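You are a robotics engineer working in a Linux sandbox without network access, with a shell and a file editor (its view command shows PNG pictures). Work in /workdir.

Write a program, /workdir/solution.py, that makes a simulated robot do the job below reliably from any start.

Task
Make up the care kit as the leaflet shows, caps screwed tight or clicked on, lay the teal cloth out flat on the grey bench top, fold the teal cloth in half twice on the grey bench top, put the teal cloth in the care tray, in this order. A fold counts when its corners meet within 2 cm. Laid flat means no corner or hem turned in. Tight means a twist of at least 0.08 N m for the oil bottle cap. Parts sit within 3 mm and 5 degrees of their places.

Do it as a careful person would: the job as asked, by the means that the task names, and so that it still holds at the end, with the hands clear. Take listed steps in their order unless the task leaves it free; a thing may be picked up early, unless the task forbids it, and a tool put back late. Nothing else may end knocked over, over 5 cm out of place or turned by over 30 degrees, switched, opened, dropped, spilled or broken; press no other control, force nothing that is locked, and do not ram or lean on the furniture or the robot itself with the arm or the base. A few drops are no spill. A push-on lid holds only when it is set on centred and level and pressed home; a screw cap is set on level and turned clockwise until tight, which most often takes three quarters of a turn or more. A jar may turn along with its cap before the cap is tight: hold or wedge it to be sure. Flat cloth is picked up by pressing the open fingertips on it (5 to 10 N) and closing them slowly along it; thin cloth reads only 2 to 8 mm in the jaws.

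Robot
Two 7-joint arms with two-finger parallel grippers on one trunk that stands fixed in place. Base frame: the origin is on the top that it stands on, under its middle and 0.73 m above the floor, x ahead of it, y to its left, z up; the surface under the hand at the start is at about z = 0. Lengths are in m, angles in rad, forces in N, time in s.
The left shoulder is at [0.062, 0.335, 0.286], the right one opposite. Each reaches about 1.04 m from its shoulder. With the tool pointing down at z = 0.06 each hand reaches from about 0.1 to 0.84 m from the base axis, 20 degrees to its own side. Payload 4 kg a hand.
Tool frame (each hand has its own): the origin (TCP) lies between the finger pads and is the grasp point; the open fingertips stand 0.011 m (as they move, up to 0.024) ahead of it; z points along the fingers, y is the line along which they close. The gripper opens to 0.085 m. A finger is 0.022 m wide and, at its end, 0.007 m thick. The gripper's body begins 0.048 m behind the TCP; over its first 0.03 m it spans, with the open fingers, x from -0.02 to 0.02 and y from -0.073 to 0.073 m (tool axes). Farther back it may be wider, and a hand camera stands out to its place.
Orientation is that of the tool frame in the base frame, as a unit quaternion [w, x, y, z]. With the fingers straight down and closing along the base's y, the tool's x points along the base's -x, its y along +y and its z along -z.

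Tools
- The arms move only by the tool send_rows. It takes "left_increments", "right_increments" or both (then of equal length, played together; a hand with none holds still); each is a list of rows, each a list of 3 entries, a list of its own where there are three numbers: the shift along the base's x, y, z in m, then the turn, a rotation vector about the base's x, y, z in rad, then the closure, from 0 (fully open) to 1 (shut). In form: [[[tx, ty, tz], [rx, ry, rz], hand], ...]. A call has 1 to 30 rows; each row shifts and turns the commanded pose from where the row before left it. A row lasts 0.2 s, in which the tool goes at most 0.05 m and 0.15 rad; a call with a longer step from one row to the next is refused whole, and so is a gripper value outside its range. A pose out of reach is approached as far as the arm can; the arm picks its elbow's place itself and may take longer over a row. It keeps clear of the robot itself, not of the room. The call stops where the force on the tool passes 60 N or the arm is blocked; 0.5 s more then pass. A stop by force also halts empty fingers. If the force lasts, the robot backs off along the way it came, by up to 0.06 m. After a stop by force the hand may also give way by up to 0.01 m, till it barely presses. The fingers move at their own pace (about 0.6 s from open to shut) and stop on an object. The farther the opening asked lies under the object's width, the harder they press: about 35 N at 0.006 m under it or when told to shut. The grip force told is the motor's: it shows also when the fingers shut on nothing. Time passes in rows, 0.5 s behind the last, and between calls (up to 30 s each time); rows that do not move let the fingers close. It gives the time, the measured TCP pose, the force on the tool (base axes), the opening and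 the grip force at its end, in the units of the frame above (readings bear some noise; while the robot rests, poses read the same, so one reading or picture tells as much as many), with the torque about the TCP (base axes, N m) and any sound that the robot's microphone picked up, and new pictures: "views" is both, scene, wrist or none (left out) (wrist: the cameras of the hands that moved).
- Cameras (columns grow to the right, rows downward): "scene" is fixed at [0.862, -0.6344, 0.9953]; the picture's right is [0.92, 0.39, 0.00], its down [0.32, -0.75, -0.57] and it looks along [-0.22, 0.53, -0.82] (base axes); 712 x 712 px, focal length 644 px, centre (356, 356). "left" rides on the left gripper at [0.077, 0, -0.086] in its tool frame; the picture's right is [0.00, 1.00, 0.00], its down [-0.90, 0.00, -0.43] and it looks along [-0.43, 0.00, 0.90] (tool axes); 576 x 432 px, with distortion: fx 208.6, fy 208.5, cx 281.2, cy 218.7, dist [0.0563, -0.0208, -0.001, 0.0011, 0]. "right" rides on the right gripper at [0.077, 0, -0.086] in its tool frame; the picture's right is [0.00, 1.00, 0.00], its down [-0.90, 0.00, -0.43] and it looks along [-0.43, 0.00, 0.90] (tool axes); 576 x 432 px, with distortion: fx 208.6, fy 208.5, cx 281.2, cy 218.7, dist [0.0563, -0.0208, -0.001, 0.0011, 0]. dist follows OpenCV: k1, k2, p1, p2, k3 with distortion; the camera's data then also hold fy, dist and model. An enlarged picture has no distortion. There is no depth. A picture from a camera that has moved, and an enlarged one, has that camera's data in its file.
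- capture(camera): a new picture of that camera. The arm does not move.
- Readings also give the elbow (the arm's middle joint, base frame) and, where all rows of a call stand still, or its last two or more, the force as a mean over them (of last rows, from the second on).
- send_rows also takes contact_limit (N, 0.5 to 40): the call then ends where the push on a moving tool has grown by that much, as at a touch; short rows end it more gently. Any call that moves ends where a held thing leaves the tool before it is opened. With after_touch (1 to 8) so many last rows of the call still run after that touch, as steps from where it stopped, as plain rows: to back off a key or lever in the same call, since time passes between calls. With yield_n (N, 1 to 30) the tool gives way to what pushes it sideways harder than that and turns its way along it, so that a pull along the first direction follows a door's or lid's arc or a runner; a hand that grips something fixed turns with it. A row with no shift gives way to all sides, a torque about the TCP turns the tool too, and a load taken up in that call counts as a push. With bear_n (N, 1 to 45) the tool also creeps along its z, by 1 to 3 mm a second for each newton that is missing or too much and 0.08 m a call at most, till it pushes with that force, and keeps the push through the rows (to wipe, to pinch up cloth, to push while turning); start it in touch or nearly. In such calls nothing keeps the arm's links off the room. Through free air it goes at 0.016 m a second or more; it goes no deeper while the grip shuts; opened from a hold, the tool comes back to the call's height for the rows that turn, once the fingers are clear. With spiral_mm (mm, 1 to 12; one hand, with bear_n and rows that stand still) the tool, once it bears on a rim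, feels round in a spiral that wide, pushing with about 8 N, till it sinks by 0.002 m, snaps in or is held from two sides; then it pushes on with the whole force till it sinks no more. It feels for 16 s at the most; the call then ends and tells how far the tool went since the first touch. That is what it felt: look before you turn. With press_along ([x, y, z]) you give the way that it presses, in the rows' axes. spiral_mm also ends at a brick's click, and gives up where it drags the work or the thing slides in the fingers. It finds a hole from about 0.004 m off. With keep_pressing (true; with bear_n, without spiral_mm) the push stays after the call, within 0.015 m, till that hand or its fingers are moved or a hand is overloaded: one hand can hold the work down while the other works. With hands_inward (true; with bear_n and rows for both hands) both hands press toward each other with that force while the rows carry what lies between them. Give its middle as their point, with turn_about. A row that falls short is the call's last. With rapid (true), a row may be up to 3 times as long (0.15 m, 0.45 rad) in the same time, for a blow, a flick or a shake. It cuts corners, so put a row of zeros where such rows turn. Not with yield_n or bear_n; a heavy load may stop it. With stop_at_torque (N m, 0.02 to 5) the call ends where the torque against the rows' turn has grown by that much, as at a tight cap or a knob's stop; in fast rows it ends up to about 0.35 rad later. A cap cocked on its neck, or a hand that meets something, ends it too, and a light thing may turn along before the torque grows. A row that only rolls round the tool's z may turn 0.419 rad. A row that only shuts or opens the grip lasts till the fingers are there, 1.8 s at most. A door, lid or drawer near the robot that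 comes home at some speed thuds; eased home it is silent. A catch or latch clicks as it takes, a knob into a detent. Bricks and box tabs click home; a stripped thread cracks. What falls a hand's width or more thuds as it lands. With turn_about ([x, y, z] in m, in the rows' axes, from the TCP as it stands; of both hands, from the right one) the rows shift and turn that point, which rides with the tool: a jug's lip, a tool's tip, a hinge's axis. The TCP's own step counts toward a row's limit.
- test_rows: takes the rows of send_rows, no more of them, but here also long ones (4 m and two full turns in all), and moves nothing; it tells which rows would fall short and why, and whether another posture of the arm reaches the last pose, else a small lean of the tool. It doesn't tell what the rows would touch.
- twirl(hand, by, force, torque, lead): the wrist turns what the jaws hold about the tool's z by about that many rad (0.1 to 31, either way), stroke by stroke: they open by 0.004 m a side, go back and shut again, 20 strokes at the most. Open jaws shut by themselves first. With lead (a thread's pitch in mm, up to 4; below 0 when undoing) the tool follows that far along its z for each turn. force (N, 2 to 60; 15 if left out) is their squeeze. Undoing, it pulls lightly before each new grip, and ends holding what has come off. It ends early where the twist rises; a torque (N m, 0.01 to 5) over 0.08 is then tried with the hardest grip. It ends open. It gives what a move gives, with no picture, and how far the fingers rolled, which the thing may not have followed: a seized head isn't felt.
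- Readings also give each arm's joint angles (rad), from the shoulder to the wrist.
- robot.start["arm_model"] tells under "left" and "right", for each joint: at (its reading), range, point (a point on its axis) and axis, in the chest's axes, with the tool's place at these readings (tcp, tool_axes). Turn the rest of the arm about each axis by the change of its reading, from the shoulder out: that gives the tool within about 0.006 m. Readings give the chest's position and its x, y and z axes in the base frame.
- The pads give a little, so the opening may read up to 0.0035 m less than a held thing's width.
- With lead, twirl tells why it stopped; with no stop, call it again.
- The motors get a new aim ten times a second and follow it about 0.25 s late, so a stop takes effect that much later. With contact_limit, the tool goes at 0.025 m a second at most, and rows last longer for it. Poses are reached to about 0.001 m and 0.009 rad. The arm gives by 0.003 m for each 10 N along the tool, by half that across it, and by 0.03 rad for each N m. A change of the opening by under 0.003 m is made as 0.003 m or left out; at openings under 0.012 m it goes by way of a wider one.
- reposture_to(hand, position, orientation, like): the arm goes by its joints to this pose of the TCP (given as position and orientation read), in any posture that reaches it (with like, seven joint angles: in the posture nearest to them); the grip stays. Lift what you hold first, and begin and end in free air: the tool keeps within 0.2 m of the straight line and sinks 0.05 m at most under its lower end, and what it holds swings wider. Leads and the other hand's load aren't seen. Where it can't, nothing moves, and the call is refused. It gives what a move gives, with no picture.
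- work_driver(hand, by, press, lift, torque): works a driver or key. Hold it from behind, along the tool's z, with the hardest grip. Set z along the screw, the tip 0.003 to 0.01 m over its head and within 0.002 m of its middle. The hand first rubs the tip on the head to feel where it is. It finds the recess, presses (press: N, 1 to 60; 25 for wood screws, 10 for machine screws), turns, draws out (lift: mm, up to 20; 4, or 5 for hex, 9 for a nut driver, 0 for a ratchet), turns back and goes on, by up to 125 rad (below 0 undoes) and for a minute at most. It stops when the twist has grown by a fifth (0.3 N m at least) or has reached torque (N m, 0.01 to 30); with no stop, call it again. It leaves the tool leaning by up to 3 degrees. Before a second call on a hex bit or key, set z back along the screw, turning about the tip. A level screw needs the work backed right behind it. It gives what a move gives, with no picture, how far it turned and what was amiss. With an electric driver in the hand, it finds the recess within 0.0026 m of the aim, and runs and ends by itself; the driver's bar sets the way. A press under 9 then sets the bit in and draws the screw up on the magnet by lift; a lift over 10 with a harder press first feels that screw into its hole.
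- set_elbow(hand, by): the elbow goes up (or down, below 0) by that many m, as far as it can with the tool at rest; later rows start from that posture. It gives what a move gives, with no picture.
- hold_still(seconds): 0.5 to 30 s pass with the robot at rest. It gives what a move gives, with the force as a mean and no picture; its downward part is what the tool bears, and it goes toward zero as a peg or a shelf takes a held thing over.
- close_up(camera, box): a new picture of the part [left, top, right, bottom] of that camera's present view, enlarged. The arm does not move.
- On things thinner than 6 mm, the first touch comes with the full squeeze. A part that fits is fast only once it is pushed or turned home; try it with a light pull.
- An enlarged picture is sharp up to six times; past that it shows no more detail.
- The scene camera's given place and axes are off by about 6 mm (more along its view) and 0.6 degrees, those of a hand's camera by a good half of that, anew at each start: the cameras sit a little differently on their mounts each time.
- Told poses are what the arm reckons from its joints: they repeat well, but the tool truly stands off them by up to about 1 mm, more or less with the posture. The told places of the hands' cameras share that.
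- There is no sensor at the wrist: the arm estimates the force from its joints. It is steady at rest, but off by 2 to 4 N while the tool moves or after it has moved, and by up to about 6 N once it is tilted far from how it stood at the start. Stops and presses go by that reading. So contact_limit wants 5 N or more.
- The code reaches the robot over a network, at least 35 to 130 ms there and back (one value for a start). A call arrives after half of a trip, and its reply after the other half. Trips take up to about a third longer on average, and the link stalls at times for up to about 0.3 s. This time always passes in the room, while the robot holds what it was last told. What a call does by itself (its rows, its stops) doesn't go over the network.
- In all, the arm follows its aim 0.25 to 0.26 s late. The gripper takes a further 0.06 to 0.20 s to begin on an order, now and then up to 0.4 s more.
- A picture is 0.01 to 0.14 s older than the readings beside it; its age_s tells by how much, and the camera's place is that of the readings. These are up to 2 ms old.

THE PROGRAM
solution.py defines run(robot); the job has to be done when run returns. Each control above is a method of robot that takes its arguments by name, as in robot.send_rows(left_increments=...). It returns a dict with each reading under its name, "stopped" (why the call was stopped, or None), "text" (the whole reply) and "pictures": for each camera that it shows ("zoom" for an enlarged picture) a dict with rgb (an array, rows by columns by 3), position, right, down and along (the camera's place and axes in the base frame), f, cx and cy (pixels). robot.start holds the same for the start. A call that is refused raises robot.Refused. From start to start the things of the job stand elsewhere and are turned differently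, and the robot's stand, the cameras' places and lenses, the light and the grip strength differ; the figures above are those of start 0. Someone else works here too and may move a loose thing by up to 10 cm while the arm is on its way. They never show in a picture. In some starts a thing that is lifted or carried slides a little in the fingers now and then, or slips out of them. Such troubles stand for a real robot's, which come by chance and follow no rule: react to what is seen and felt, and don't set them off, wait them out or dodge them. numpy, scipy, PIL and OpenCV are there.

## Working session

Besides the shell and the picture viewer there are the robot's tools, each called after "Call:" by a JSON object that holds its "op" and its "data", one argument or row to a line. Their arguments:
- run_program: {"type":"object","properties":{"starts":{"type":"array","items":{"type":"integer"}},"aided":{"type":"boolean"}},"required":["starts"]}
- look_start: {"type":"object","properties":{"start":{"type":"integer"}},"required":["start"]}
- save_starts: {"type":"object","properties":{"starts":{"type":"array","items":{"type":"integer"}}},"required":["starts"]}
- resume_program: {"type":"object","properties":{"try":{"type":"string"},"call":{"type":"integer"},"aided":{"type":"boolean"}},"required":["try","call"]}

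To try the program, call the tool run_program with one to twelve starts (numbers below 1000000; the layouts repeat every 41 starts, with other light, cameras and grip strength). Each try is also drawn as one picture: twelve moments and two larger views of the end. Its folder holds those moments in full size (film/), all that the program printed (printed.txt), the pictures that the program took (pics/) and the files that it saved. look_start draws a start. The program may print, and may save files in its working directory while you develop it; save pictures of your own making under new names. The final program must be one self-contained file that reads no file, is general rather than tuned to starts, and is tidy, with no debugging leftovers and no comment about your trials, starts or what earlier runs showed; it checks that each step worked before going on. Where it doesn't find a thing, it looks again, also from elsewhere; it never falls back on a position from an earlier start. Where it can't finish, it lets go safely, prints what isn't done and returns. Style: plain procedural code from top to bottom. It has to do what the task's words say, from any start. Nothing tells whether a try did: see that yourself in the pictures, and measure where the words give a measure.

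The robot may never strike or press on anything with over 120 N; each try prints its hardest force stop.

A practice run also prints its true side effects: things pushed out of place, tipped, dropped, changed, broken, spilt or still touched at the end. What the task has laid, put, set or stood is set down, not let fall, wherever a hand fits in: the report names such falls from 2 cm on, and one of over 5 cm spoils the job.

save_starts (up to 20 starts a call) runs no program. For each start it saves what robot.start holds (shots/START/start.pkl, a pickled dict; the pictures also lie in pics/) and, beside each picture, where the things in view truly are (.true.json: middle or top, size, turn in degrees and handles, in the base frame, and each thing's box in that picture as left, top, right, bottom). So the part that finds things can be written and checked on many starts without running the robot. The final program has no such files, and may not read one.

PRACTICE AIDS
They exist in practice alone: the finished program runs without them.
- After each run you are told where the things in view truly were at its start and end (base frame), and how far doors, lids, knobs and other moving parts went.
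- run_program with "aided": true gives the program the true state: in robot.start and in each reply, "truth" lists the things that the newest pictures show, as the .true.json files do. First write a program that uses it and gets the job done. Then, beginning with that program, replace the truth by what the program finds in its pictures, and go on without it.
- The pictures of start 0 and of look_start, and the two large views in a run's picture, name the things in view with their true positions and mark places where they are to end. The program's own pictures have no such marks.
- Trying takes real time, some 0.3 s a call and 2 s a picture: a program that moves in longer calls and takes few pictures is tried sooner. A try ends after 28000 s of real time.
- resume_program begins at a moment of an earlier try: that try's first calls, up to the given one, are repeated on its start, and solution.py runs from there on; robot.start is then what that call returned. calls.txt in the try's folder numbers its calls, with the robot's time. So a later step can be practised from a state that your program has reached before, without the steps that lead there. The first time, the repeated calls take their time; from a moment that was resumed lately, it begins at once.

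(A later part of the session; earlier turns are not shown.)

```bash
cd /workdir; wc -l src/*.py; for s in 41 43 47 48; do echo == $s; grep -E "TRUTH.*(flat|fold|stowed|end)|FOLDED|OVERSHOOT|^GAPS|PAT|FINISH" runs/038_start$s/log.txt | cut -c1-260; done
```

```text
   304 src/a_core.py
   121 src/b_sight.py
   305 src/b_things.py
   466 src/bb_kit.py
   514 src/c_cloth.py
   332 src/d_fold.py
    24 src/e_run.py
    92 src/z_dev.py
  2158 total
== 41
TRUTH -1 ends A0.24 0.24 0.058 pairs [51.0, 86.0, 110.0, 156.0, 207.0, 244.0] ((0.54 -0.124 0.001) (0.534 -0.014 0.001) (0.412 0.083 0.011) (0.575 -0.045 0.001))
GAPS (0.0112 0.004) ([-0.7, -0.7, -1.1] [0.5, 1.6, 1.9]) 0.052 7
GAPS (0.0032 0.002) ([-1.4, 0.6, -0.3] [0.4, 1.6, 1.4]) 0.04 7
GAPS (0.0028 0.002) ([-2.5, 0.2, -2.2] [-0.2, -0.5, 1.6]) 0.04 7
GAPS (0.0028 0.002) ([-1.1, -0.9, -1.1] [1.2, 0.2, 0.9]) 0.04 7
GAPS (0.002 0.002) ([-2.7, -1.1, 0.0] [-0.4, 1.5, 0.6]) 0.04 7
TRUTH -1 flat A0.99 0.98 0.014 pairs [288.0, 289.0, 293.0, 296.0, 408.0, 417.0] ((0.396 0.125 0.003) (0.685 0.117 0.001) (0.684 -0.176 0.012) (0.396 -0.171 0.001))
GAPS (0.0016 0.0016) ([-2.2, -1.3, -0.6] [-1.3, 0.6, 1.4])
TRUTH -1 fold1 A0.50 0.51 0.015 pairs [9.0, 22.0, 280.0, 286.0, 289.0, 294.0] ((0.451 0.068 0.002) (0.469 0.061 0.013) (0.482 -0.219 0.008) (0.483 -0.224 0.001))
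OVERSHOOT -0.0048
FOLDED 0.4987 [-0.0023, -0.0016, -0.0016, 0.0068] 0.0046 0.0
GAPS (0.002 0.002) ([-2.3, -1.3, 1.2] [-1.4, -0.3, 3.0])
TRUTH -1 fold2 A0.25 0.26 0.019 pairs [2.0, 10.0, 12.0, 19.0, 19.0, 19.0] ((0.472 -0.108 0.001) (0.48 -0.096 0.013) (0.473 -0.103 0.019) (0.474 -0.101 0.019))
OVERSHOOT 0.003
FOLDED 0.2541 [-0.0013, 0.0002, 0.0021, 0.0042] 0.0026 0.0045
GAPS (0.0064 0.0032) ([-2.9, -5.5, 1.7] [-1.1, -0.5, 6.2])
TRUTH -1 stowed A0.24 0.25 0.039 pairs [5.0, 10.0, 12.0, 14.0, 15.0, 17.0] ((0.653 0.191 0.009) (0.644 0.196 0.015) (0.647 0.193 0.017) (0.656 0.204 0.019))
PAT left [0.6425, 0.2035, 0.03] 0.0
TRUTH -1 end A0.24 0.25 0.039 pairs [4.0, 8.0, 10.0, 14.0, 14.0, 14.0] ((0.653 0.19 0.009) (0.645 0.195 0.013) (0.648 0.193 0.015) (0.657 0.203 0.013))
FOLDED 0.2394 [-0.0101, -0.0018, -0.0004, 0.0013] 0.0069 0.0135
GAPS (0.0028) ([0.3, -1.3, -0.3]) 0.052 7
TRUTH -1 ends A0.25 0.24 0.045 pairs [17.0, 51.0, 61.0, 72.0, 82.0, 108.0] ((0.481 -0.15 0.001) (0.476 -0.222 0.001) (0.461 -0.23 0.001) (0.518 -0.251 0.001))
GAPS (0.002 0.0016) ([-0.6, -1.9, -0.5] [2.9, 1.3, 1.6]) 0.052 7
GAPS (0.0028 0.002) ([-2.5, -2.2, -1.2] [2.7, 0.3, 1.5]) 0.04 7
GAPS (0.002 0.0028) ([-0.3, -1.3, -1.7] [1.7, 0.4, 0.5]) 0.04 7
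GAPS (0.002 0.002) ([-1.0, 0.5, -0.8] [1.7, 1.0, 1.3]) 0.04 7
GAPS (0.002 0.002) ([0.7, -0.5, -1.9] [-1.9, 0.1, 0.7]) 0.04 7
TRUTH -1 flat A0.99 0.97 0.029 pairs [284.0, 287.0, 287.0, 290.0, 390.0, 419.0] ((0.425 0.144 0.001) (0.431 -0.143 0.01) (0.721 -0.153 0.001) (0.71 0.129 0.029))
GAPS (0.0016 0.0016) ([-1.2, -2.9, 2.0] [-3.3, -0.1, 2.2])
TRUTH -1 fold1 A0.50 0.51 0.014 pairs [3.0, 7.0, 286.0, 287.0, 289.0, 289.0] ((0.454 0.068 0.001) (0.478 -0.217 0.01) (0.475 -0.218 0.011) (0.46 0.071 0.003))
OVERSHOOT -0.0003
FOLDED 0.5029 [-0.0012, -0.0004, 0.0, 0.0062] 0.0043 0.002
GAPS (0.002 0.002) ([-1.2, -5.7, 0.2] [-1.5, 1.4, 2.3])
TRUTH -1 fold2 A0.25 0.26 0.015 pairs [3.0, 3.0, 5.0, 5.0, 6.0, 7.0] ((0.47 -0.106 0.001) (0.471 -0.101 0.006) (0.469 -0.106 0.004) (0.47 -0.101 0.003))
OVERSHOOT 0.0018
FOLDED 0.2524 [-0.0005, -0.0003, 0.0016, 0.0019] 0.0023 0.002
GAPS (0.0096 0.0032) ([-0.2, -6.7, 1.5] [-0.9, 0.6, 6.8])
TRUTH -1 stowed A0.24 0.25 0.029 pairs [2.0, 3.0, 4.0, 5.0, 5.0, 7.0] ((0.649 0.195 0.007) (0.652 0.198 0.009) (0.648 0.192 0.008) (0.648 0.196 0.008))
PAT left [0.6397, 0.2055, 0.03] 0.0
TRUTH -1 end A0.24 0.25 0.028 pairs [2.0, 3.0, 4.0, 4.0, 4.0, 7.0] ((0.65 0.195 0.007) (0.653 0.198 0.008) (0.649 0.192 0.008) (0.649 0.196 0.008))
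FOLDED 0.2411 [-0.0084, -0.0029, -0.0011, 0.0019] 0.0023 0.0038
FINISH 1375.7 4090.2369
== 43
FINISH 238.9 431.9462
== 47
TRUTH -1 ends A0.20 0.21 0.061 pairs [46.0, 95.0, 100.0, 166.0, 169.0, 252.0] ((0.6 -0.09 0.003) (0.59 0.004 0.001) (0.478 0.131 0.001) (0.566 -0.004 0.04))
GAPS (0.0023 0.006) ([0.1, -2.5, -1.5] [-2.3, -2.8, -0.6]) 0.052 7
TRUTH -1 ends A0.23 0.24 0.051 pairs [62.0, 86.0, 118.0, 147.0, 177.0, 258.0] ((0.474 -0.23 0.001) (0.477 -0.144 0.001) (0.41 0.02 0.009) (0.466 -0.083 0.001))
GAPS (0.0029 0.0068) ([1.1, -3.7, -0.3] [-2.1, -0.5, -1.6]) 0.052 7
GAPS (0.0085) ([-2.6, -0.5, 0.3]) 0.052 7
TRUTH -1 ends A0.27 0.28 0.054 pairs [38.0, 81.0, 114.0, 152.0, 194.0, 233.0] ((0.533 -0.283 0.001) (0.539 -0.245 0.001) (0.575 -0.054 0.001) (0.569 -0.135 0.001))
GAPS (0.0023 0.0052) ([-2.0, -2.0, 0.4] [-1.9, 0.2, -1.0]) 0.052 7
GAPS (0.002 0.002) ([-2.5, -1.6, -0.9] [-1.0, -0.2, -2.3]) 0.04 7
GAPS (0.0016 0.0023) ([-2.7, -1.2, -0.4] [-0.6, -0.5, -2.6]) 0.04 7
GAPS (0.002 0.0023) ([-0.7, -4.0, -1.7] [-0.7, -1.1, -0.8]) 0.04 7
TRUTH -1 flat A0.98 0.97 0.011 pairs [287.0, 290.0, 292.0, 293.0, 409.0, 412.0] ((0.386 -0.188 0.001) (0.393 0.105 0.001) (0.68 0.101 0.007) (0.678 -0.189 0.004))
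GAPS (0.0016 0.0016) ([-3.4, -5.3, 0.0] [-0.1, -0.3, -1.6])
TRUTH -1 fold1 A0.50 0.5 0.016 pairs [13.0, 14.0, 278.0, 286.0, 290.0, 298.0] ((0.469 -0.232 0.001) (0.466 0.058 0.001) (0.478 0.066 0.001) (0.47 -0.22 0.005))
OVERSHOOT -0.0032
FOLDED 0.4968 [-0.0022, -0.0012, -0.0004, 0.0043] 0.0066 0.0078
GAPS (0.0016 0.002) ([-2.0, -2.6, -0.6] [-2.8, 0.8, 1.6])
TRUTH -1 fold2 A0.25 0.25 0.027 pairs [10.0, 11.0, 11.0, 14.0, 19.0, 22.0] ((0.469 -0.099 0.01) (0.466 -0.098 0.001) (0.459 -0.086 0.001) (0.477 -0.099 0.003))
OVERSHOOT 0.0017
FOLDED 0.2486 [-0.0056, -0.0001, 0.0003, 0.0029] 0.0057 0.01
GAPS (0.0023 0.0032) ([-0.1, -6.8, 0.4] [1.6, 0.9, 3.9])
TRUTH -1 stowed A0.25 0.26 0.028 pairs [6.0, 13.0, 19.0, 24.0, 26.0, 27.0] ((0.664 0.175 0.02) (0.661 0.162 0.007) (0.648 0.155 0.026) (0.664 0.173 0.014))
PAT left [0.6508, 0.1746, 0.03] 0.0
TRUTH -1 end A0.25 0.26 0.028 pairs [7.0, 13.0, 19.0, 22.0, 24.0, 26.0] ((0.665 0.176 0.018) (0.668 0.161 0.007) (0.65 0.155 0.018) (0.665 0.173 0.012))
FOLDED 0.254 [-0.0032, -0.0017, 0.0033, 0.01] 0.0076 0.0205
GAPS (0.0064) ([-1.6, -0.8, -0.1]) 0.052 7
GAPS (0.0068) ([-3.8, -0.8, -1.7]) 0.052 7
GAPS (0.0032) ([0.1, 1.6, -0.5]) 0.052 7
GAPS (0.006) ([-2.1, 0.1, -0.6]) 0.052 7
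TRUTH -1 ends A0.20 0.19 0.042 pairs [57.0, 58.0, 63.0, 93.0, 110.0, 123.0] ((0.521 -0.288 0.001) (0.471 -0.177 0.018) (0.53 -0.199 0.025) (0.557 -0.243 0.001))
GAPS (0.004 0.0056) ([-0.4, -4.5, -2.5] [-2.4, -0.9, -1.7]) 0.052 7
GAPS (0.0068) ([-1.2, 0.1, -0.2]) 0.052 7
TRUTH -1 ends A0.21 0.2 0.061 pairs [28.0, 76.0, 123.0, 124.0, 133.0, 147.0] ((0.493 -0.329 0.003) (0.463 -0.201 0.021) (0.538 -0.19 0.016) (0.515 -0.311 0.001))
GAPS (0.0029 0.0036) ([-1.9, -4.4, -2.8] [-1.4, 1.4, -0.5]) 0.052 7
TRUTH -1 ends A0.23 0.24 0.045 pairs [38.0, 89.0, 140.0, 146.0, 159.0, 179.0] ((0.671 -0.198 0.002) (0.578 -0.071 0.021) (0.65 -0.02 0.006) (0.683 -0.162 0.001))
GAPS (0.0085 0.0056) ([-1.4, -1.4, -1.0] [-1.5, -2.4, -0.6]) 0.052 7
GAPS (0.0048) ([-1.0, -0.4, -0.1]) 0.052 7
TRUTH -1 ends A0.26 0.26 0.044 pairs [49.0, 58.0, 140.0, 157.0, 188.0, 204.0] ((0.563 -0.33 0.003) (0.506 -0.135 0.023) (0.559 -0.142 0.001) (0.555 -0.282 0.001))
FINISH 1143.7 4044.9491
== 48
TRUTH -1 ends A0.22 0.23 0.052 pairs [51.0, 102.0, 124.0, 170.0, 198.0, 256.0] ((0.541 -0.095 0.001) (0.521 0.005 0.002) (0.387 0.109 0.001) (0.567 0.026 0.01))
GAPS (0.0024 0.0069) ([0.1, 0.6, 0.3] [-0.7, 0.8, -0.2]) 0.052 7
TRUTH -1 ends A0.22 0.23 0.038 pairs [64.0, 114.0, 115.0, 177.0, 221.0, 286.0] ((0.659 -0.211 0.001) (0.652 -0.147 0.001) (0.631 0.073 0.012) (0.612 -0.04 0.001))
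GAPS (0.0024 0.0027) ([-0.2, 0.0, -0.3] [-0.3, -0.6, -0.1]) 0.052 7
GAPS (0.0021 0.0015) ([-0.2, 0.1, 0.0] [0.2, 0.1, -0.8]) 0.04 7
GAPS (0.0015 0.0021) ([-0.9, 1.8, -1.0] [-0.3, 0.2, -0.2]) 0.04 7
GAPS (0.0021 0.0021) ([1.4, 1.0, -0.5] [-0.5, 0.0, 1.7]) 0.04 7
GAPS (0.0021 0.0021) ([0.7, 0.8, 0.3] [-0.5, 1.9, -0.5]) 0.04 7
TRUTH -1 flat A0.98 0.99 0.007 pairs [289.0, 291.0, 293.0, 295.0, 410.0, 416.0] ((0.673 0.135 0.006) (0.712 -0.157 0.001) (0.424 -0.198 0.001) (0.387 0.093 0.001))
GAPS (0.0015 0.0015) ([0.9, 1.0, 2.9] [-0.3, 2.4, 2.6])
TRUTH -1 fold1 A0.50 0.5 0.012 pairs [5.0, 15.0, 283.0, 288.0, 293.0, 298.0] ((0.466 0.053 0.001) (0.475 -0.235 0.012) (0.476 -0.245 0.001) (0.464 0.048 0.001))
OVERSHOOT -0.0006
FOLDED 0.4977 [-0.0024, -0.0014, 0.0003, 0.0052] 0.0038 0.0035
GAPS (0.0021 0.0021) ([2.5, -1.0, 1.4] [-1.2, 1.4, 4.2])
TRUTH -1 fold2 A0.26 0.26 0.019 pairs [3.0, 5.0, 6.0, 7.0, 8.0, 9.0] ((0.468 -0.098 0.001) (0.474 -0.096 0.005) (0.47 -0.093 0.007) (0.471 -0.099 0.001))
OVERSHOOT 0.0018
FOLDED 0.2561 [-0.002, 0.0007, 0.0021, 0.0067] 0.0031 0.002
GAPS (0.0111 0.0033) ([1.9, -3.6, 2.6] [-2.8, 5.4, 6.6])
TRUTH -1 stowed A0.23 0.24 0.027 pairs [5.0, 6.0, 7.0, 9.0, 9.0, 13.0] ((0.633 0.204 0.008) (0.635 0.212 0.012) (0.638 0.215 0.014) (0.637 0.21 0.007))
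PAT left [0.6223, 0.2174, 0.03] 0.0
TRUTH -1 end A0.23 0.24 0.027 pairs [4.0, 5.0, 7.0, 8.0, 9.0, 13.0] ((0.633 0.204 0.008) (0.636 0.212 0.011) (0.638 0.215 0.013) (0.637 0.21 0.007))
FOLDED 0.2311 [-0.0136, -0.0043, -0.0033, 0.004] 0.0129 0.0115
GAPS (0.0021) ([0.9, 1.0, 0.9]) 0.052 7
TRUTH -1 ends A0.28 0.28 0.05 pairs [54.0, 114.0, 115.0, 120.0, 128.0, 166.0] ((0.527 -0.108 0.001) (0.431 -0.023 0.001) (0.539 0.011 0.014) (0.579 -0.097 0.009))
GAPS (0.0027 0.0036) ([1.1, 0.8, 0.6] [-0.2, 1.0, -0.8]) 0.052 7
GAPS (0.0027 0.0024) ([0.7, 0.7, 1.0] [-0.4, -1.4, -1.4]) 0.04 7
GAPS (0.0024) ([1.1, 0.1, -2.6]) 0.052 7
TRUTH -1 ends A0.45 0.45 0.034 pairs [75.0, 96.0, 174.0, 179.0, 244.0, 267.0] ((0.53 -0.298 0.001) (0.627 -0.074 0.008) (0.565 -0.033 0.001) (0.512 -0.204 0.001))
GAPS (0.0021 0.0024) ([0.0, 0.5, 0.8] [0.4, 1.2, -0.6]) 0.052 7
GAPS (0.0024 0.0015) ([-0.4, 0.7, 0.5] [0.3, 0.5, -0.6]) 0.04 7
GAPS (0.0021 0.0021) ([1.4, 0.6, 0.6] [0.8, 0.7, -0.7]) 0.04 7
TRUTH -1 flat A1.00 0.99 0.014 pairs [288.0, 288.0, 290.0, 294.0, 410.0, 411.0] ((0.693 -0.174 0.001) (0.687 0.12 0.011) (0.399 0.111 0.014) (0.403 -0.177 0.001))
GAPS (0.0015 0.0015) ([2.1, 0.3, 0.8] [0.6, 1.3, 3.6])
TRUTH -1 fold1 A0.50 0.52 0.015 pairs [10.0, 17.0, 279.0, 286.0, 288.0, 295.0] ((0.468 -0.228 0.007) (0.475 0.058 0.004) (0.463 0.051 0.013) (0.467 -0.237 0.002))
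OVERSHOOT 0.0029
FOLDED 0.4989 [-0.001, -0.001, -0.0046, 0.0068] 0.0034 0.0135
GAPS (0.0021 0.0021) ([0.1, 0.5, -0.1] [0.2, 1.2, -0.7]) 0.04 7
GAPS (0.0015 0.0021) ([1.5, 0.5, 1.4] [-2.0, 0.4, -1.0]) 0.04 7
GAPS (0.0021 0.0021) ([0.8, 1.3, 1.4] [-0.6, -0.7, -1.0]) 0.04 7
GAPS (0.0021 0.0021) ([0.8, 1.7, 0.6] [0.2, -0.7, -0.4]) 0.04 7
FINISH 1321.2 4033.7202
```

```bash
cd /workdir; cat src/d_fold.py
```

```text
# ---------------------------------------------------------------- folding and stowing the cloth

OVERHANG = {1: vec(0.016, 0.019), 2: vec(0.017, 0.022), 4: vec(0.019, 0.027)}
BITE, SLANT, ROLL, SCOOP_GAP = vec(0.018, 0.022), vec(0.62, 0.8), 0.2, 0.06
SIDES = np.array([[1], [-1]])
ROLLS = vec(0, np.pi)


def corners_from(P, ahead):
    """The outline's near corners and its far ones, each left and right."""
    K = four_sides(P)[0]
    K = np.roll(K, 2 - np.argmax((K + np.roll(K, 1, 0)) @ ahead), 0)
    outs = [unit(unit(K[k] - K[k - 1]) + unit(K[k] - K[k - 3])) for k in range(4)]
    C = np.array([P[np.argmax(P @ out)] + 0.002 * out for out in outs])
    return C[[3, 0]], C[[2, 1]]


def slide(far, goal, marks, gap):
    """Presses on the cloth and draws it till the side with these corners runs along y, with its middle at goal.

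    marks: for each hand, how far behind that side and how far to the left it presses.
    """
    ahead = unit(np.cross(far[0] - far[1], EZ))
    turn, depth = -bearing(ahead), np.mean([back for back, _ in marks.values()])
    first, last = far.mean(0) - depth * ahead, goal - depth * EX
    arms = {h: rot(-EZ * turn) @ vec(depth - back, left, 0) for h, (back, left) in marks.items()}
    closing = arms.get("left", np.cross(EZ, ahead))
    yaws = {h: easy_yaw(h, first + arm, closing, turn, last + rot(EZ * turn) @ arm, 0.1 * EX) for h, arm in arms.items()}

    def poses(t):
        outs = {h: rot(EZ * t * turn) @ arm for h, arm in arms.items()}
        return {h: tips_at(h, first + t * (last - first) + out + 0.003 * EZ, yaws[h] + t * turn, gap,
                           making_way(h, unit(out), yaws[h] + t * turn)) for h, out in outs.items()}
    trace("SLIDE", np.degrees(turn), first, last, [(fits(poses(t)), len(marks) > 1 and arms_apart(poses(t)), lean_of(poses(t))) for t in (0, 0.5, 1)], np.degrees(list(yaws.values())))
    if not fits(poses(0)) or "left" not in marks and not done(go("left", vec(0.45, 0.4, 0.33))):
        return False
    if done(move(*way_onto(poses(0)))):
        move({"rows": 3}, *[{**poses(t), "speed": 0.075} for t in (0.25, 0.5, 0.75, 1)], {"rows": 1}, bear_n=5)
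    lift_off(marks)
    return True


def from_the_side(h, p, slant, roll, gap=0.0, way=EX):
    """The pose of a hand that comes in from its side at a slant, rolled about its axis, with its lower fingertip at p.

    It leans as far as the reach needs, and as it takes to keep the left arm above the leaflet.
    """
    out = SIDE_OF[h] * np.cross(EZ, way)
    z, up = -out * np.sin(slant) - EZ * np.cos(slant), EZ * np.sin(slant) - out * np.cos(slant)
    x = way * np.cos(roll) + up * np.sin(roll)
    for lean in np.arange(0, 0.5, 0.01):
        R = rot(lean * unit(np.cross(z, EX))) @ np.column_stack([x, np.cross(z, x), z])
        tcp = p + np.sign(R[2, 1]) * R[:, 1] * gap / 2 - reach_of_tips(gap) * R[:, 2]
        if arm_span(h, tcp, R) < min(0.697, 0.523 + 0.58 * (tcp - 0.31 * R[:, 2])[2] + (h == "right")):
            break
    return tcp, R, gap


def both(points, slant, rolls, gap=0.0, speed=0.12, way=EX):
    """A leg that brings the lower fingertips of the left and the right hand to these points."""
    each = zip(HANDS, points, slant * np.ones(2), rolls * np.ones(2))
    return {"speed": speed, "direct": True, **{h: from_the_side(h, p, s, roll, gap, way) for h, p, s, roll in each}}


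def points_of(h, legs):
    return np.array([leg[h][0] + hand_points(leg[h][2]) @ leg[h][1].T for leg in legs])


def folding(first, last, layers):
    """Legs that take the fingertips over in an arc, and legs that then let go and draw the fingers out.

    A lower arc would drag the cloth along; a higher one would roll the fold past the middle.
    """
    shares, rolls = (0.09, 0.25, 0.41, 0.52, 0.63, 0.79, 0.92, 0.985, 1), (0.6, 1.1, 1.4, 1.6, 1.8, 2.13, 2.5, 2.77, 2.85)
    heights = ((35, 79, 112, 119, 106, 75, 38, 11, 0), (40, 91, 119, 123, 114, 88, 48, 15, 0))[layers - 1]
    over = [both(first + t * (last - first) + height / 1000 * (EZ - 0.03 * EY * SIDES),
                 np.interp(t, (0, 0.25, 0.7, 1), (0.75, 1.05, 1.05, 0.65)), ROLLS + roll) for t, height, roll in zip(shares, heights, rolls)]
    out = [both(last + aside * EY * SIDES + z * EZ, 0.65, ROLLS + rolls[-1], 0.008 + 0.012 * layers, speed)
           for aside, z, speed in (*[(0, 0, 0.12)] * 3, (0.035, 0.003, 0.06), (0.035, 0.09, 0.2))]
    return over, out


def left_limit():
    """How far to the left the cloth may lie, for the left hand to have room beside the tray as it folds."""
    def clearance(y):
        over, out = folding(*(vec(x, y - 0.02, 0.01) * np.ones((2, 1)) for x in (EDGE + 0.015, EDGE + 0.015 - CLOTH)), 2)
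        return min(0.006, room(np.vstack(points_of("left", over + out)), ["bench"]))
    return max(min(0.06, free_middle()[1] + 0.16) - np.arange(0, 0.09, 0.01), key=clearance)


def over_the_edge(P, ahead, layers, lengths):
    """Slides the cloth till the side that faces ahead just overhangs the bench's front edge.

    Gives its near corners then and its far ones, or None if it won't go there.
    """
    limit, over = left_limit(), OVERHANG[layers]
    for go_round in range(6):
        near, far = corners_from(P, ahead)
        far = np.array([b + np.clip(length - norm(b - a), 0, 0.014) * unit(b - a) for a, b, length in zip(near, far, lengths)])
        excess, goal = far[:, 0] - EDGE - over, vec(EDGE + over.mean(), limit - norm(far[0] - far[1]) / 2, 0)
        trace("EDGE", goal, near, far, excess)
        if ahead[0] > 0.9 and -0.04 < far[0, 1] - limit < 0.01:
            if -0.0035 - 0.0005 * go_round < excess.min() and excess.max() < 0.004 + 0.0015 * go_round:
                rim = P[abs(P[:, 0] - EDGE + 0.005) < 0.01, 1]
                return near, np.column_stack([far[:, 0], (rim.max(), rim.min()), (0, 0)])
            goal[1] = far[:, 1].mean()
        back = 0.065 if excess.mean() < 0 else lengths.mean() - 0.065
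        far -= np.outer(over - over.mean(), unit((far - near).sum(0)))
        if layers == 1:
            slid = slide(far, goal, dict(left=(back, 0.122), right=(back, -0.122)), 0.0)
        elif layers == 2 and abs(bearing((far - near).sum(0))) > 0.25:
            goal = vec(free_middle()[0] + CLOTH / 2, max(goal[1], -0.02), 0)
            slid = slide(far, goal, dict(right=(0.055, 0), left=(0.238, 0)), 0.06)
        else:
            slid = slide(far, goal, dict(right=(back, 0)), OPEN)
        if not slid:
            break
        P, ahead = look_at_cloth(goal - EX * lengths.mean() / 2), EX
        show(P, [], "slid%d" % layers)
    return None


def scooping(points, rolls):
    """Legs that set the hands down beside the corners, legs that scoop these up as the hands shut, and legs that back out."""
    def leg(aside, z, gap=SCOOP_GAP, speed=0.05):
        return both(points + (aside * SIDES.T).T * EY + np.outer(z * np.ones(2), EZ), SLANT, rolls + ROLL, gap, speed)
    entry, deep = BITE * (1 - np.sin(SLANT)), vec(-0.023, -0.031)
    beside = [both(points + vec(-0.06, 0, 0.18) + 0.1 * EY * SIDES, SLANT, 1.25 * rolls + ROLL, SCOOP_GAP, 0.24),
              leg(0.05, 0.04, speed=0.2), leg(0.05, deep, speed=0.09)]
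    under = [leg(entry, deep, speed=0.06), leg(entry, -0.003 - BITE * np.cos(SLANT)), leg(0, 0, speed=0.04)]
    shut = [leg(0, 0, gap) for gap in (*np.linspace(SCOOP_GAP, 0.015, 6)[1:], 0)]
    return beside, under + shut, [leg(0.05, -0.004, 0.04), *beside[1::-1]]


def take_corners(far, rolls, thickness):
    """Takes the overhanging corners by their faces: a finger slips in under each and lifts it as the hand shuts.

    Gives the places of these fingertips; or None, with both hands empty and clear, if the right one holds less than thickness.
    """
    points = np.column_stack([EDGE + vec(0.0155, 0.0175), far[:, 1] - BITE * SIDES[:, 0], (0.003, 0.003)])
    beside, scoop, out = scooping(points, rolls)
    trace("CLAMP", points, [arm_span(h, *beside[2][h][:2]) for h in HANDS])
    taken = done(move(*beside[:2]))
    if taken:
        raise_elbow()
        taken = done(move(beside[2], {}))
        trace("ELBOW", S["left"]["elbow"], S["left"]["force"], S["right"]["force"])
    for h in HANDS[::-1]:
        steps = [{h: leg[h], "speed": leg["speed"]} for leg in scoop]
        taken = taken and done(move(*steps, {"rows": 3})) and holds(h) and S["right"]["gap"] > thickness
    trace("GAPS", [S[h]["gap"] for h in HANDS], [S[h]["force"] for h in HANDS])
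    trace("stage", "clamped", points.mean(0), np.ptp(points[:, 1]) / 2 + 0.06)
    if taken:
        return points
    move({**{h: (None, None, 0.04) for h in HANDS}, "rows": 3}, *out)
    return None


def at_the_corners(P, ahead, layers, rolls, thickness=0.0):
    """Brings the side that faces ahead over the edge and takes its corners; gives the near ones, these and the fingertips."""
    lengths = np.linalg.norm(np.subtract(*corners_from(P, ahead)), axis=1) - 0.002
    for _ in range(3):
        corners = over_the_edge(P, ahead, layers, lengths)
        if corners is None:
            break
        points = take_corners(corners[1], rolls, thickness)
        if points is not None:
            return *corners, points
        P, ahead = look_at_cloth(corners[1].mean(0) - EX * lengths.mean() / 2), EX
        show(P, [], "missed")
    return None


def carry(legs):
    """Plays legs with the cloth in both hands, and tells whether they still have it."""
    return done(move(*legs)) and all(map(holds, HANDS))


def near_corners(near):
    """The corners that still lie on the bench, as the left hand sees them in the middle of a fold; the scoop draws them along."""
    P = outline(snap("left", near.mean(0), np.ptp(near[:, 1]) / 2 + 0.05, 0.0), near.mean(0), 0.003)
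    if P is None:
        return near
    outs = (SIDES * EY - EX) / np.sqrt(2)
    seen = np.array([P[np.argmax(P @ out - (np.linalg.norm(P - p, axis=1) > 0.04))] + 0.002 * out for p, out in zip(near, outs)])
    trace("NEAR", seen, seen - near)
    return np.where(np.linalg.norm(seen - near, axis=1, keepdims=True) < 0.025, seen, near)


def fanning(v, K, k, z):
    """How far the top layer's hems, which show as sharp lines, lie inside the outline beside its corner k."""
    sides, depths, insets = (unit(K[k - 1] - K[k]), unit(K[k - 3] - K[k])), np.arange(-0.012, 0.035, 0.0005)[:, None], []
    for across, along in (sides, sides[::-1]):
        patch = at(K[k], z) + depths[:, None] * across + np.arange(0.016, 0.04, 0.0005)[:, None] * along
        uv = project(v, patch).astype(np.float32)
        green, cloth = (cv2.remap(image, uv[..., 0], uv[..., 1], cv2.INTER_LINEAR)
                        for image in (v["rgb"][..., 1].astype(np.float32), tinted(v, "cloth")))
        step = abs(ndimage.gaussian_filter(np.log(green + 2), (1.3, 3), order=(1, 0)))
        lines = (step > 0.026) & (step == ndimage.maximum_filter1d(step, 7, axis=0))
        insets.append(np.median(np.where(lines, depths, -1).max(0) - depths[np.argmax(cloth > 0.5, 0), 0]))
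    return max(insets)


def lies_folded(P, length, loose, z, slack):
    """Whether the cloth is a clean oblong of this length, with its layers together at the corners nearest the points loose."""
    K, stray = four_sides(P)
    over = np.sort(sides_of(K)) - (CLOTH / 2, CLOTH / 2, length, length)
    v = snap("left", P.mean(0), 0.6 * length + 0.03, 0.0)
    fan = max(fanning(v, K, np.argmin(np.linalg.norm(K - p, axis=1)), z) for p in loose)
    trace("FOLDED", spread(P), over, stray, fan)
    return -0.019 - slack < over.min() and over.max() < 0.013 + slack and max(stray, fan) < 0.0115 + slack


def fold(P, ahead, layers, slack):
    """Folds the side that faces ahead over onto the opposite one; gives the outline then, or None unless the corners meet."""
    taken = at_the_corners(P, ahead, layers, ROLLS)
    if not taken:
        return None
    near, far, first = taken
    offset = (far - first) * (1, -1, 0) + ((0.008, 0.008, 0.013), (0.006, 0.006, 0.015))[layers - 1] - 0.001 * EY * SIDES
    over, out = folding(first, near + offset, layers)
    trace("FOLD", first, near + offset, [room(np.vstack(points_of(h, over + out)), ["bench"]) for h in HANDS])
    if carry(over[:4] + [{"rows": 2}]):
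        near = near_corners(near)
        trace("stage", "hang", (first + near).mean(0) / 2 + 0.05 * EZ, 0.2)
        over, out = folding(first, near + offset, layers)
    if not done(move(*over[4:])):
        move(over[-1], contact_limit=15)
    trace("stage", "laid", near.mean(0) + 0.05 * EX, 0.2)
    move(*out)
    S["trailing"] = -EX
    P = look_at_cloth()
    show(P, [], "fold%d" % layers)
    overshoot = near[1, 0] - corners_from(P, EX)[0][1, 0]
    trace("OVERSHOOT", overshoot)
    return P if lies_folded(P, CLOTH / layers, near[layers - 1:], 0.003, slack) and overshoot < 0.013 + slack else None


def ways_in(reach, half):
    """Legs that lay the folded cloth, which hangs so far from the hands, into the tray's compartment; the easiest first."""
    (c, R), ways = S["tray"], []
    path = ((reach - 0.04, reach + 0.11, 1.45, 0.0), (reach + 0.006, reach + 0.035, 1.45, 0.0), (reach - 0.015, reach - 0.02, 1.2, 0.0),
            (0.045, 0.04, 0.8, 0.0), (0.012, 0.012, 0.45, 0.0), (0, 0, 0.3, 0.0), (0, 0, 0.3, 0.03))
    for way, shy, *slants in itertools.product((R[:, 0], R[:, 1], -R[:, 0], -R[:, 1]), (0, 0.012), *[(0.65, 0.55, 0.42, 0.3)] * 2):
        if -2.1 < bearing(way) < 1.2:
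            ends = c + R @ vec(0, -0.036 - shy, 0.02) + (reach - CLOTH / 4 - 0.004) * way + half * SIDES * np.cross(EZ, way)
            legs = [hanging(ends - back * way + z * EZ, np.maximum(slants, 0.55 * roll), roll, gap, way) for back, z, roll, gap in path]
            hands = [points_of(h, legs[1:]) for h in HANDS]
            apart = np.linalg.norm(hands[0][2:, :, None] - hands[1][[2, 3, 4, 4], None], axis=3).min()
            clear, span = room(np.vstack(hands).reshape(-1, 3)), max(arm_span(h, *legs[-1][h][:2]) for h in HANDS)
            cost = sum(abs(legs[-1][h][1][:, 2] @ way) for h in HANDS) + 0.5 * abs(bearing(way)) - sum(slants) + 80 * shy
            ways.append((cost + 500 * max(0, 0.003 - clear) + 200 * max(0, 0.012 - apart) + 50 * max(0, span - 0.69), legs[:-1]))
            trace("way", ways[-1][0], slants, bearing(way), shy, clear, apart)
    trace("waysin")
    return [legs for _, legs in sorted(ways, key=lambda way: way[0])]


def hanging(points, slant, roll, gap=0.0, way=EX):
    """As both, with the hands a little closer the more the cloth hangs from them, so that they don't pull against each other."""
    return both(points - 0.003 * np.sin(roll - 0.3) * SIDES * np.cross(EZ, way), slant, roll, gap, 0.14, way)


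def withdraw(h):
    """Raises a hand's upper finger, draws the hand back along its fingers and lifts it."""
    R = S[h]["aim_R"]
    p = S[h]["aim"] + 0.015 * np.sign(R[2, 1]) * R[:, 1]
    out, up = p - 0.04 * R[:, 2], p - 0.05 * R[:, 2] + 0.1 * EZ
    move({h: (p, None, 0.03)}, {"rows": 3}, {h: (out, leaned(h, out, R, span=0.7)), "speed": 0.06}, {h: (up, leaned(h, up, R))})


def stow(slack):
    """Lifts the folded cloth by two corners, one of them with all its loose ends, and lays it into the tray; checks it there."""
    if not any(find_tray(look_over_goods(shift)) for shift in (0, -0.16, 0.08)):
        raise Failed("the tray was not found")
    taken = at_the_corners(look_at_cloth(), -EY, 4, 0, 0.00265 - 0.1 * slack)
    if not taken:
        return False
    near, _, first = taken
    lift = [hanging(first - back * EX + z * EZ, slant, roll)
            for back, z, slant, roll in ((0.02, 0.035, 0.7, 0.8), (0.08, 0.11, 0.8, 1.3), (0.11, 0.18, 0.8, 1.45), (0.13, 0.25, 0.8, 1.45))]
    options = ways_in((first - near)[:, 0].mean(), norm(first[0] - first[1]) / 2 - 0.002)
    legs = next((legs for legs in options[:6] if reachable(*lift[1::2], *legs[1::2])), options[0])
    if not (carry(lift) and carry(legs[:2] + [{"rows": 3}])):
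        any(done(move(lift[-1], lift[1], both(first - 0.2 * EX + 0.015 * EZ, SLANT, ROLL))) for _ in range(3))
        for h in HANDS:
            withdraw(h)
        return False
    trace("stage", "hang", S["tray"][0] + 0.07 * EZ, 0.18)
    if not done(move(*legs[2:])):
        move(legs[-1], contact_limit=10)
    trace("stage", "laid", S["tray"][0], 0.16)
    loose = at(tips("right"), 0)
    for h in HANDS:
        withdraw(h)
    P = look_at_cloth(loose + 0.5 * (S["tray"][0] - loose), 0.012)
    show(P, [], "stowed")
    P = pat(P, loose)
    show(P, [], "end")
    inside = all(map(in_compartment, 0.92 * P[::10] + 0.08 * P.mean(0)))
    return lies_folded(P, CLOTH / 2, [loose], 0.012, slack + 0.001) and inside


def pat(P, loose):
    """Presses the loose corners in the tray together with a fingertip; gives the outline then."""
    corner = P[np.argmax(P @ unit(loose - P.mean(0)))]
    p = at(corner + 0.014 * unit(P.mean(0) - corner), 0.03)
    for h, turn in itertools.product(HANDS, (0, np.pi / 2)):
        poses = {h: tips_at(h, p, easy_yaw(h, p, rot(EZ * turn) @ S["tray"][1][:, 0]))}
        if fits({h: (poses[h][0] - 0.02 * EZ, *poses[h][1:])}):
            trace("PAT", h, p, lean_of(poses))
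            if h == "right":
                go("left", vec(0.4, 0.6, 0.33))
            if done(move(*way_onto(poses), {h: (poses[h][0] - 0.015 * EZ,), "speed": 0.05})):
                move({h: (), "rows": 5}, bear_n=6, press_along=[0, 0, -1])
            lift_off([h])
            break
    return look_at_cloth(P.mean(0), 0.012)


def put_cloth_away():
    """Lays the cloth flat, folds it twice and stows it; begins anew where a step comes out amiss."""
    S["trailing"] = EY
    for slack in (0, 0, 0.002, 0.004, 0.01):
        P = open_cloth()
        show(P, [], "flat")
        P = fold(P, EX, 1, slack)
        P = None if P is None else fold(P, -EY, 2, slack)
        if P is not None and stow(slack):
            return
    raise Failed("the cloth does not lie neatly folded in the tray")
```

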